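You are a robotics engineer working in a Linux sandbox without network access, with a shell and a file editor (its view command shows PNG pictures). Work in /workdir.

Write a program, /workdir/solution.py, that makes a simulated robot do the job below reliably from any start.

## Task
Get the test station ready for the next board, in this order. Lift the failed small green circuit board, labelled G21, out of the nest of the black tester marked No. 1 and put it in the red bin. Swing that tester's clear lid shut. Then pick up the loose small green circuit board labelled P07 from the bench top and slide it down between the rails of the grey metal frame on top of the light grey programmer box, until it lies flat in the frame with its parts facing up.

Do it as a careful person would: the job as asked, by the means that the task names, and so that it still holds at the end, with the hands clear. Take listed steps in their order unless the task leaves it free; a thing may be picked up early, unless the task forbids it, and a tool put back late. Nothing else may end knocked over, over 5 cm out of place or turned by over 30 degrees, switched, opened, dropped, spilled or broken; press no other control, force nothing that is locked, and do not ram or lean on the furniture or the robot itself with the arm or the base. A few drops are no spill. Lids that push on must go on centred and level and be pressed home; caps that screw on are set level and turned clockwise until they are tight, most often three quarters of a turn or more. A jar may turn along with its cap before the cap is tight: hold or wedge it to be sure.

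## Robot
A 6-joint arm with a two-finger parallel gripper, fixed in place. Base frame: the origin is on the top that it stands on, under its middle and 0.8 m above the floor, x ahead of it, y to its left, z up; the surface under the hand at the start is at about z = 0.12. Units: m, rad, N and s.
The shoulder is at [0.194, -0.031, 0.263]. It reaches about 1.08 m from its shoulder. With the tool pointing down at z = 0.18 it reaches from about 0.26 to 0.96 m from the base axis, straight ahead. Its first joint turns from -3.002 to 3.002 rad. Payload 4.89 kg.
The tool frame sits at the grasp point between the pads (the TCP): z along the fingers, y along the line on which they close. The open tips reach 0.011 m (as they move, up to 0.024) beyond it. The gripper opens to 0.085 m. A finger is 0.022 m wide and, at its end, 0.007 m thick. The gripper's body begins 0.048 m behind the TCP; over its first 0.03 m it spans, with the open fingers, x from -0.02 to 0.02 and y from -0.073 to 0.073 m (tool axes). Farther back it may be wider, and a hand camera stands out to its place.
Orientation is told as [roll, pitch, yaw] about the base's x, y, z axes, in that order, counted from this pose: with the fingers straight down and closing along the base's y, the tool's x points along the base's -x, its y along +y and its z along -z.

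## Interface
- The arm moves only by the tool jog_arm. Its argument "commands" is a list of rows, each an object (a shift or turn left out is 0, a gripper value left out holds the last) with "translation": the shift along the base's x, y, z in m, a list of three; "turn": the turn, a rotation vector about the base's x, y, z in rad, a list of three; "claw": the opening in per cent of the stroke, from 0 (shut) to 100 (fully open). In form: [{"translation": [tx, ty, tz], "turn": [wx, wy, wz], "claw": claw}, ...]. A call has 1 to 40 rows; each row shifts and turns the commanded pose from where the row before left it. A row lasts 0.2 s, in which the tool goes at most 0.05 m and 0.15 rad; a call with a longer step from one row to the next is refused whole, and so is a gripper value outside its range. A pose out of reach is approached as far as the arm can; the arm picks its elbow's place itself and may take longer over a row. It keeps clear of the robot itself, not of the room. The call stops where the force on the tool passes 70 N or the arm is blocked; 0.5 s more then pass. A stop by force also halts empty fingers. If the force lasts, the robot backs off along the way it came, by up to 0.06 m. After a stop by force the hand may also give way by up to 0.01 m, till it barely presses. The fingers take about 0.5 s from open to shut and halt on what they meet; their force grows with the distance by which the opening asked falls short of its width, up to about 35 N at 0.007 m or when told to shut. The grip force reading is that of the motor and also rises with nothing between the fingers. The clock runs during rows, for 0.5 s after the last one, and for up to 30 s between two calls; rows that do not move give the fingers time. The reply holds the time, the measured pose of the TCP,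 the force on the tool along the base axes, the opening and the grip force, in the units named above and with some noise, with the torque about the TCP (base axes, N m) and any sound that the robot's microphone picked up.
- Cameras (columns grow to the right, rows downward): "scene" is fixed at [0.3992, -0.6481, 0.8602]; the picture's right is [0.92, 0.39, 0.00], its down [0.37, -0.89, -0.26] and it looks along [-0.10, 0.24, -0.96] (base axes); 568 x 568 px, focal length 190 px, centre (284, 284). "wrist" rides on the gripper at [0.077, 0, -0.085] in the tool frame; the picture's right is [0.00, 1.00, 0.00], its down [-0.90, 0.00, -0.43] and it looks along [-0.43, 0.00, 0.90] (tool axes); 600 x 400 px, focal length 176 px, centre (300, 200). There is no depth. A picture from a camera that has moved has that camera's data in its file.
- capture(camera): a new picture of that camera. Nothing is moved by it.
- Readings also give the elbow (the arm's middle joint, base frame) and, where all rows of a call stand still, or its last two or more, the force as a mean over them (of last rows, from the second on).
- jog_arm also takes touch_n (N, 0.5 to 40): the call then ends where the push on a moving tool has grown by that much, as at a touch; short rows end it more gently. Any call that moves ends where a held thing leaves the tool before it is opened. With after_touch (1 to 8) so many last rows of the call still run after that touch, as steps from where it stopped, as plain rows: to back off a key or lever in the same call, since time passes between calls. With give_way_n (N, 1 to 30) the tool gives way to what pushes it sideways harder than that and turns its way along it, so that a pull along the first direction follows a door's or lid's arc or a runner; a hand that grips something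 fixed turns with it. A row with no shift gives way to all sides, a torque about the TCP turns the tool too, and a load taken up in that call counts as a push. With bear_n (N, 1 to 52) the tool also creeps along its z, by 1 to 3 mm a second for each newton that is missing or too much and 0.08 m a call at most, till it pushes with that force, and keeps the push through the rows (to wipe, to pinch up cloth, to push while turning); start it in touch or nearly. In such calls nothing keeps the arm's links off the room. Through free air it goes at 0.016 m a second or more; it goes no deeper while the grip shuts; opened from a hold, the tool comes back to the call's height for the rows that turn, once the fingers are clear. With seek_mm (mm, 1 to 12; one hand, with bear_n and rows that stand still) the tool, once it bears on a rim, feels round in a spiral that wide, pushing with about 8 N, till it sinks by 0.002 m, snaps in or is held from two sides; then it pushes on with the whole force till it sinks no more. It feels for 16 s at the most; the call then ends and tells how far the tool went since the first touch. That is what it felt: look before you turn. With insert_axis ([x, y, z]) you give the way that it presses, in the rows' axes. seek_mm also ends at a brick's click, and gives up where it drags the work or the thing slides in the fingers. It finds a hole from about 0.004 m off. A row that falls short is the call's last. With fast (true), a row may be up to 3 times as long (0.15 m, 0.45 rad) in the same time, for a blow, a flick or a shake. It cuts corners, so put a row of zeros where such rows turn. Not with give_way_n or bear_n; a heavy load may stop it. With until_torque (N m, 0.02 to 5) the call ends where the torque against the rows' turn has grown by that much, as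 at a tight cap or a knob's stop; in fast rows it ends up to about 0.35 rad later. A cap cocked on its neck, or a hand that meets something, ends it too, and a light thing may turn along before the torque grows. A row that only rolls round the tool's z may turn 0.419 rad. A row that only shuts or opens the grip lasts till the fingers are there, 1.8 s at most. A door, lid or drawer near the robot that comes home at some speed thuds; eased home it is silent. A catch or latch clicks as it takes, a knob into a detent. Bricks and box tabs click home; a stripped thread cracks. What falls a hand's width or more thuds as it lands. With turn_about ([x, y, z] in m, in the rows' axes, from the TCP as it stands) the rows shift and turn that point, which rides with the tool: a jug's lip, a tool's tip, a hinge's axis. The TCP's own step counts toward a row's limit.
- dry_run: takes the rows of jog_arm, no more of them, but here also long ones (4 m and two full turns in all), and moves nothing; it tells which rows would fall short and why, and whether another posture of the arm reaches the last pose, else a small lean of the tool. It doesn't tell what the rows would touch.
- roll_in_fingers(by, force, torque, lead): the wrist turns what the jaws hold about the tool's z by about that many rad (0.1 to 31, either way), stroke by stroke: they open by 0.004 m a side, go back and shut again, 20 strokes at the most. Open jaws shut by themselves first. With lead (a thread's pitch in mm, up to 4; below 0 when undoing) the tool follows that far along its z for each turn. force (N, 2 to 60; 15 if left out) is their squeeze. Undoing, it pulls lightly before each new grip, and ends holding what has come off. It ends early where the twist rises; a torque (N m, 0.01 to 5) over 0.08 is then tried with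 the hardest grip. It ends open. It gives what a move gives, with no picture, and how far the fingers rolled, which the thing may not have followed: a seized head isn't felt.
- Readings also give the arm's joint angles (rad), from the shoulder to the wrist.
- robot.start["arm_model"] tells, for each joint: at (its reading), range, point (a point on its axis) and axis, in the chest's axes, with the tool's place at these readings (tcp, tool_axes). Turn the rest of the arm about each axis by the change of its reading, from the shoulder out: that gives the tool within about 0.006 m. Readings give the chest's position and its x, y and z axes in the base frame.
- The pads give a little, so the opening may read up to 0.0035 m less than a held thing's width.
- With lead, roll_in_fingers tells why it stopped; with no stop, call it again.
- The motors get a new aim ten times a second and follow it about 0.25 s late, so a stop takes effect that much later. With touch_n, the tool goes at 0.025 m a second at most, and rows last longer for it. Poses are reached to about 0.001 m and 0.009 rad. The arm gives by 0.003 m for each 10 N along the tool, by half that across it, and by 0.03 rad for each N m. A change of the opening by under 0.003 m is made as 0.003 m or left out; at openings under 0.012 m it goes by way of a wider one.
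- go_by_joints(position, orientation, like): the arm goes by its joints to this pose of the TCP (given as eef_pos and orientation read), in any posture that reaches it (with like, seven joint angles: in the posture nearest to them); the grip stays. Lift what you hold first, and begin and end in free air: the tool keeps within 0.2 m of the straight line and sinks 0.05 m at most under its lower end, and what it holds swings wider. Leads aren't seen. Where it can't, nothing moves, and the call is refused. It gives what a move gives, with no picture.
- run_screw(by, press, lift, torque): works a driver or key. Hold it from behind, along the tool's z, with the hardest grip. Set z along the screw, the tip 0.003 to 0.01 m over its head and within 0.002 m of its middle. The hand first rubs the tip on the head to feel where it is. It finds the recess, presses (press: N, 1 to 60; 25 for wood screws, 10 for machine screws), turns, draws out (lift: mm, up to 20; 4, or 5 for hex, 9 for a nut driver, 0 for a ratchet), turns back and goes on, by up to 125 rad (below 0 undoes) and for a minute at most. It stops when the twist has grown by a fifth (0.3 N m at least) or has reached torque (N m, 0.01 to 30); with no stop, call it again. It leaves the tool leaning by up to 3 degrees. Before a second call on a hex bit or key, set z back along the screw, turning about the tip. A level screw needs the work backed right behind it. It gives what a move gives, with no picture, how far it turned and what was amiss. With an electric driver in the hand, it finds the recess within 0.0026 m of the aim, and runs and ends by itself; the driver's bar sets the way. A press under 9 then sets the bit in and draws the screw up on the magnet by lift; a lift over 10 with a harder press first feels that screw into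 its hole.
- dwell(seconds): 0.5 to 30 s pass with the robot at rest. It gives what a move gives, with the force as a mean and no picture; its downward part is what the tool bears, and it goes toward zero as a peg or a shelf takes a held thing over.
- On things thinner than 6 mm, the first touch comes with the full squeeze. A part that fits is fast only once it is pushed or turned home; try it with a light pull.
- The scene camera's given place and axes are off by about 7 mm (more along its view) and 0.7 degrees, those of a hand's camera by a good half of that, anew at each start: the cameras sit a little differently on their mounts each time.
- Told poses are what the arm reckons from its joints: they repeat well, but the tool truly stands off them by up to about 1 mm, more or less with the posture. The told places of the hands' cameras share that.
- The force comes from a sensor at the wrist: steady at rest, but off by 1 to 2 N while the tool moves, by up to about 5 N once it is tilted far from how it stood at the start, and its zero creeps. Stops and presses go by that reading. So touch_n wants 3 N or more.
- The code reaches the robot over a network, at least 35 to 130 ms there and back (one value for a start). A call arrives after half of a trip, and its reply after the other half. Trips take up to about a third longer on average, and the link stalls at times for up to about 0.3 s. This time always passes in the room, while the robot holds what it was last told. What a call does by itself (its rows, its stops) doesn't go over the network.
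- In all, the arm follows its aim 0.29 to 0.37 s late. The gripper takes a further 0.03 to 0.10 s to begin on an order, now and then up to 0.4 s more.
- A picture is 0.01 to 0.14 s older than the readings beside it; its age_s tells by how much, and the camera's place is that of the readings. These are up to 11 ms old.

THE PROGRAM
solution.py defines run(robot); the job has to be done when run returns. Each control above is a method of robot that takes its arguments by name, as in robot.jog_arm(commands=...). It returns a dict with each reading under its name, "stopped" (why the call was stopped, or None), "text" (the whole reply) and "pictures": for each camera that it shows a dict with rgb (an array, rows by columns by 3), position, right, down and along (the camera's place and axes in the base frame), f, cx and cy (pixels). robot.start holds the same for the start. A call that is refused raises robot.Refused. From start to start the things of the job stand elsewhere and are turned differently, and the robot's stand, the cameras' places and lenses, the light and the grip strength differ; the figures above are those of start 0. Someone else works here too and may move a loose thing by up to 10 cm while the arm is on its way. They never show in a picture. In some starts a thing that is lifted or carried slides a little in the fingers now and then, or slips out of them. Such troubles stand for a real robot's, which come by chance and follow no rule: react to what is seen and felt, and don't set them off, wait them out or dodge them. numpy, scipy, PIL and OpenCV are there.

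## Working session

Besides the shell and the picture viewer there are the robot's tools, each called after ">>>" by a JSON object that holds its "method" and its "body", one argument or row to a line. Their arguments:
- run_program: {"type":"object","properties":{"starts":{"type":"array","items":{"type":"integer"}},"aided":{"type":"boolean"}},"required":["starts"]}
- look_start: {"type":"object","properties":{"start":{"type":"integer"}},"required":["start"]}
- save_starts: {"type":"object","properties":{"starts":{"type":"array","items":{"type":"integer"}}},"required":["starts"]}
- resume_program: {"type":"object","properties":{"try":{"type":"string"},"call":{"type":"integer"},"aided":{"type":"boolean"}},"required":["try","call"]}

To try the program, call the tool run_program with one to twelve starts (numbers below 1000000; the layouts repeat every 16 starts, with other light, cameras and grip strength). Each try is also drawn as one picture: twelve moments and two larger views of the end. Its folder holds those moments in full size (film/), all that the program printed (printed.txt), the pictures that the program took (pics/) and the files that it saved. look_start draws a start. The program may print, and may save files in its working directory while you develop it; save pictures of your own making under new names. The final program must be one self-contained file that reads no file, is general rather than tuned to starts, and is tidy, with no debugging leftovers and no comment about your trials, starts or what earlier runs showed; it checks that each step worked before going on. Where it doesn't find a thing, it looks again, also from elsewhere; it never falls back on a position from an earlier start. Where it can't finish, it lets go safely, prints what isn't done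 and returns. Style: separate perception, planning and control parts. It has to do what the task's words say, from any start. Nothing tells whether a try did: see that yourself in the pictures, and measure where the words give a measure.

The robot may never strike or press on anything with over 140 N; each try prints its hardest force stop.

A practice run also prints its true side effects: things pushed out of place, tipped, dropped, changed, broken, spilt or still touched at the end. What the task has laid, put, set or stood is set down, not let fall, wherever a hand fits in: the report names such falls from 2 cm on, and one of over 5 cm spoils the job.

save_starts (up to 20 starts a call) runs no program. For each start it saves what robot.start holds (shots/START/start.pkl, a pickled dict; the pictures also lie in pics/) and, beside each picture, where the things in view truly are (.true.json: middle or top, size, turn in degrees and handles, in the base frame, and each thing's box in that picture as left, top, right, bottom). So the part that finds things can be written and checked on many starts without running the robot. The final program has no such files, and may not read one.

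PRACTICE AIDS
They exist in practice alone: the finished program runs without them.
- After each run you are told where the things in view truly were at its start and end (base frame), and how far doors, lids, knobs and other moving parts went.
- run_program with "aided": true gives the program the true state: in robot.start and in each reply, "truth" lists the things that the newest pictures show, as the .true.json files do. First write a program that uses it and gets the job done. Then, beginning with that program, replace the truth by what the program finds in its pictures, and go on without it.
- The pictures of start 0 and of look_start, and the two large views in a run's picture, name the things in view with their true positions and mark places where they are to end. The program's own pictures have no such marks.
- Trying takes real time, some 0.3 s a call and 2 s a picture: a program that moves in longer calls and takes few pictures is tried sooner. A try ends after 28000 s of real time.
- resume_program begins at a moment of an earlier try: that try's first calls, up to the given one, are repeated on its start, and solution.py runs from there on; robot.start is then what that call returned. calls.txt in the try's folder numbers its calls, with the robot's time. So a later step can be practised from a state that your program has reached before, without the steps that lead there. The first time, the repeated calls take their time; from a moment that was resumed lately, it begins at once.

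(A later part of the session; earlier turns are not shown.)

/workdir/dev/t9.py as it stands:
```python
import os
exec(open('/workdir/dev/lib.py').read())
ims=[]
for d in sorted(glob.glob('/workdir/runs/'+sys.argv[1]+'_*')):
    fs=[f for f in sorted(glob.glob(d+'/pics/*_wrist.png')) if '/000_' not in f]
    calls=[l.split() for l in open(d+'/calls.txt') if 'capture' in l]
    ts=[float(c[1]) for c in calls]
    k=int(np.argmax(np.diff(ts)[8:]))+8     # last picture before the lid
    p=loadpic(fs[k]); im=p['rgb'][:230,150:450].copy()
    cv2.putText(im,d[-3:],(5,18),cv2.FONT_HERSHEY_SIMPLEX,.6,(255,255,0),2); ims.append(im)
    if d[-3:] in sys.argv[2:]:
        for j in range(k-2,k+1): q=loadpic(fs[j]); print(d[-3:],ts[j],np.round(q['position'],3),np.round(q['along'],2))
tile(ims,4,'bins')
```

View /workdir/view/s128.png

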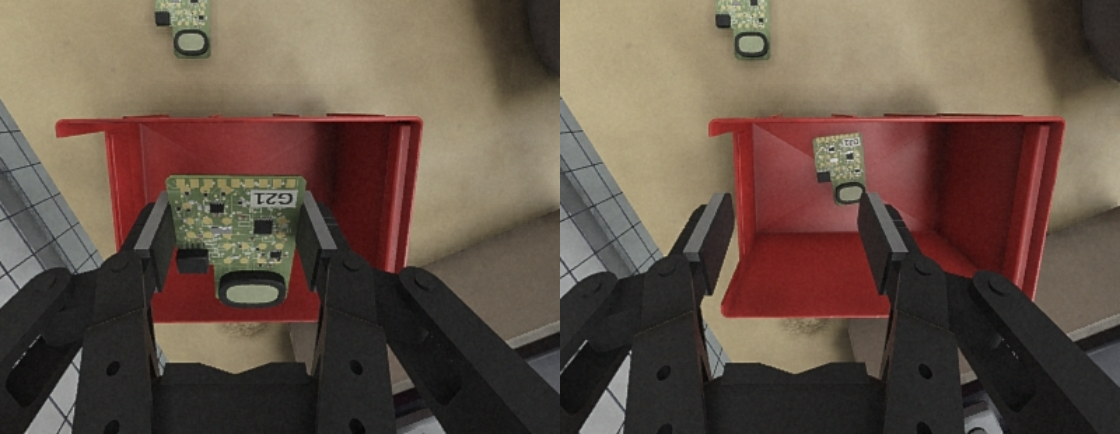

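View /workdir/runs/049_start128/film.png

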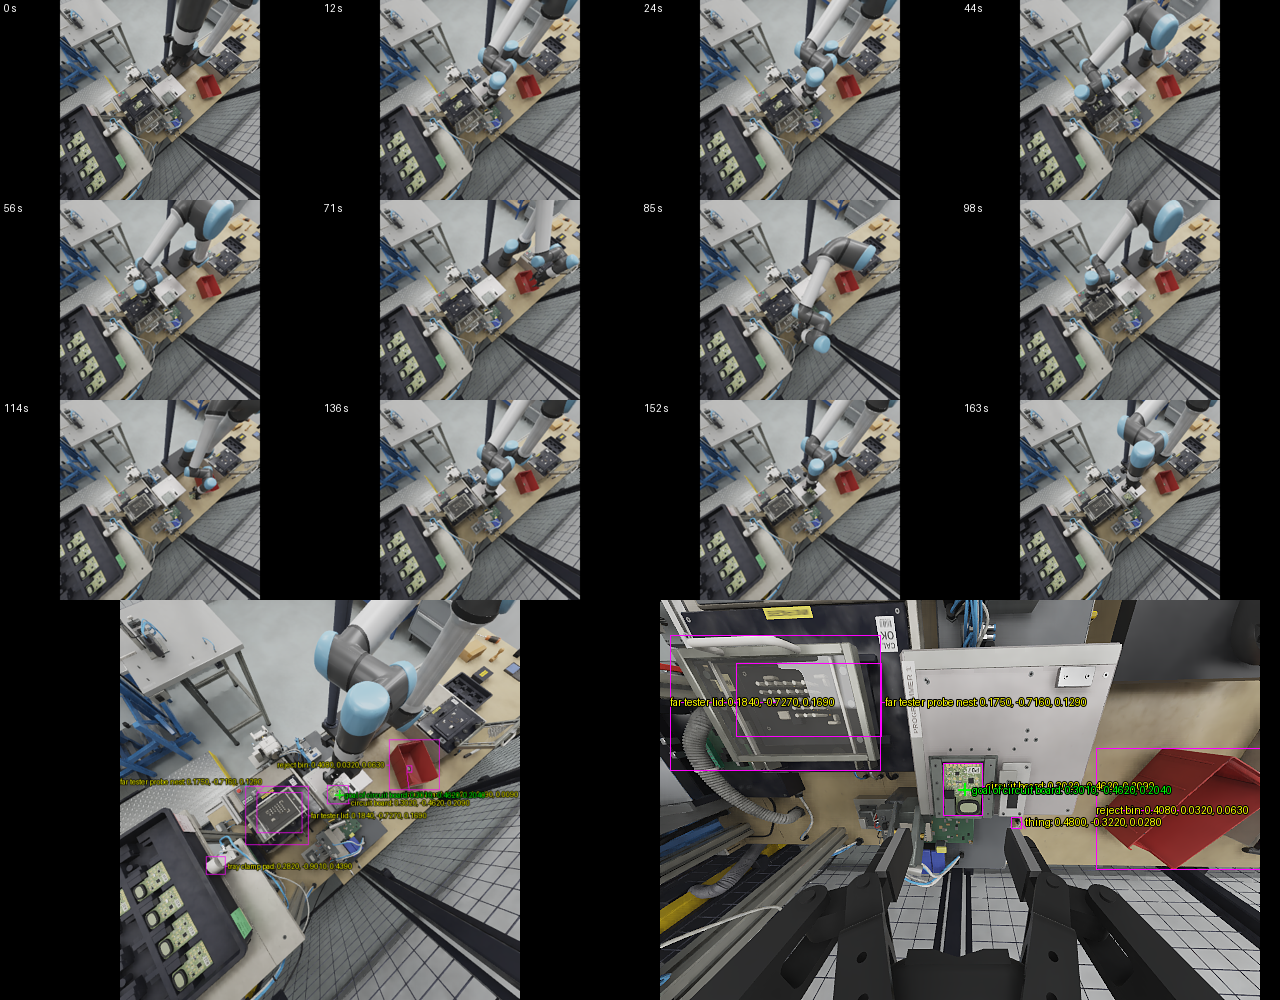

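```bash
cd /workdir && cmp solution.py runs/049_start133/solution.py && cmp solution.py runs/047_start100/solution.py && echo same; echo "slips: $(grep -l slipped runs/04[789]_*/printed.txt | wc -l) of $(ls -d runs/04[789]_* | wc -l); last ten: $(grep -l slipped runs/049_*/printed.txt | wc -l)"; grep -l "fell into" runs/04[789]_*/printed.txt; python dev/t9.py 049; python -c "
import cv2; i=cv2.imread('/workdir/view/bins.png'); cv2.imwrite('/workdir/view/bins.png',cv2.resize(i,None,fx=.7,fy=.7,interpolation=cv2.INTER_AREA))"
```

```text
same
slips: 18 of 34; last ten: 5
runs/047_start105/printed.txt
runs/047_start111/printed.txt
runs/048_start114/printed.txt
runs/048_start118/printed.txt
runs/049_start128/printed.txt
```

View /workdir/view/bins.png

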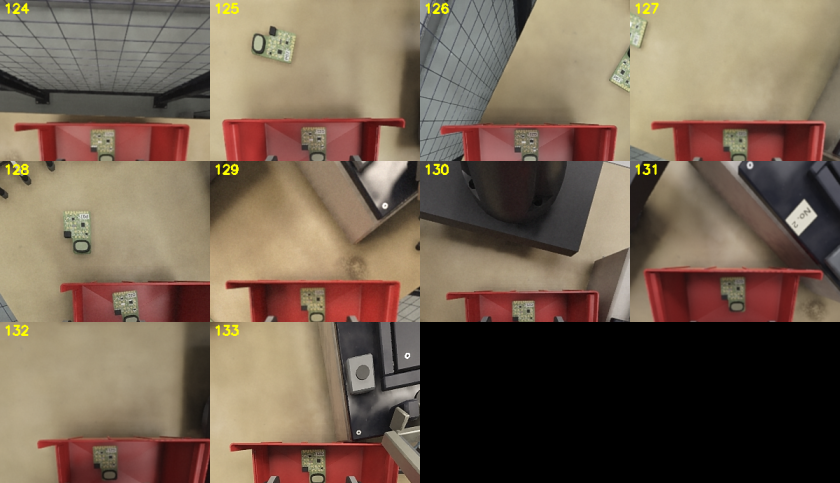

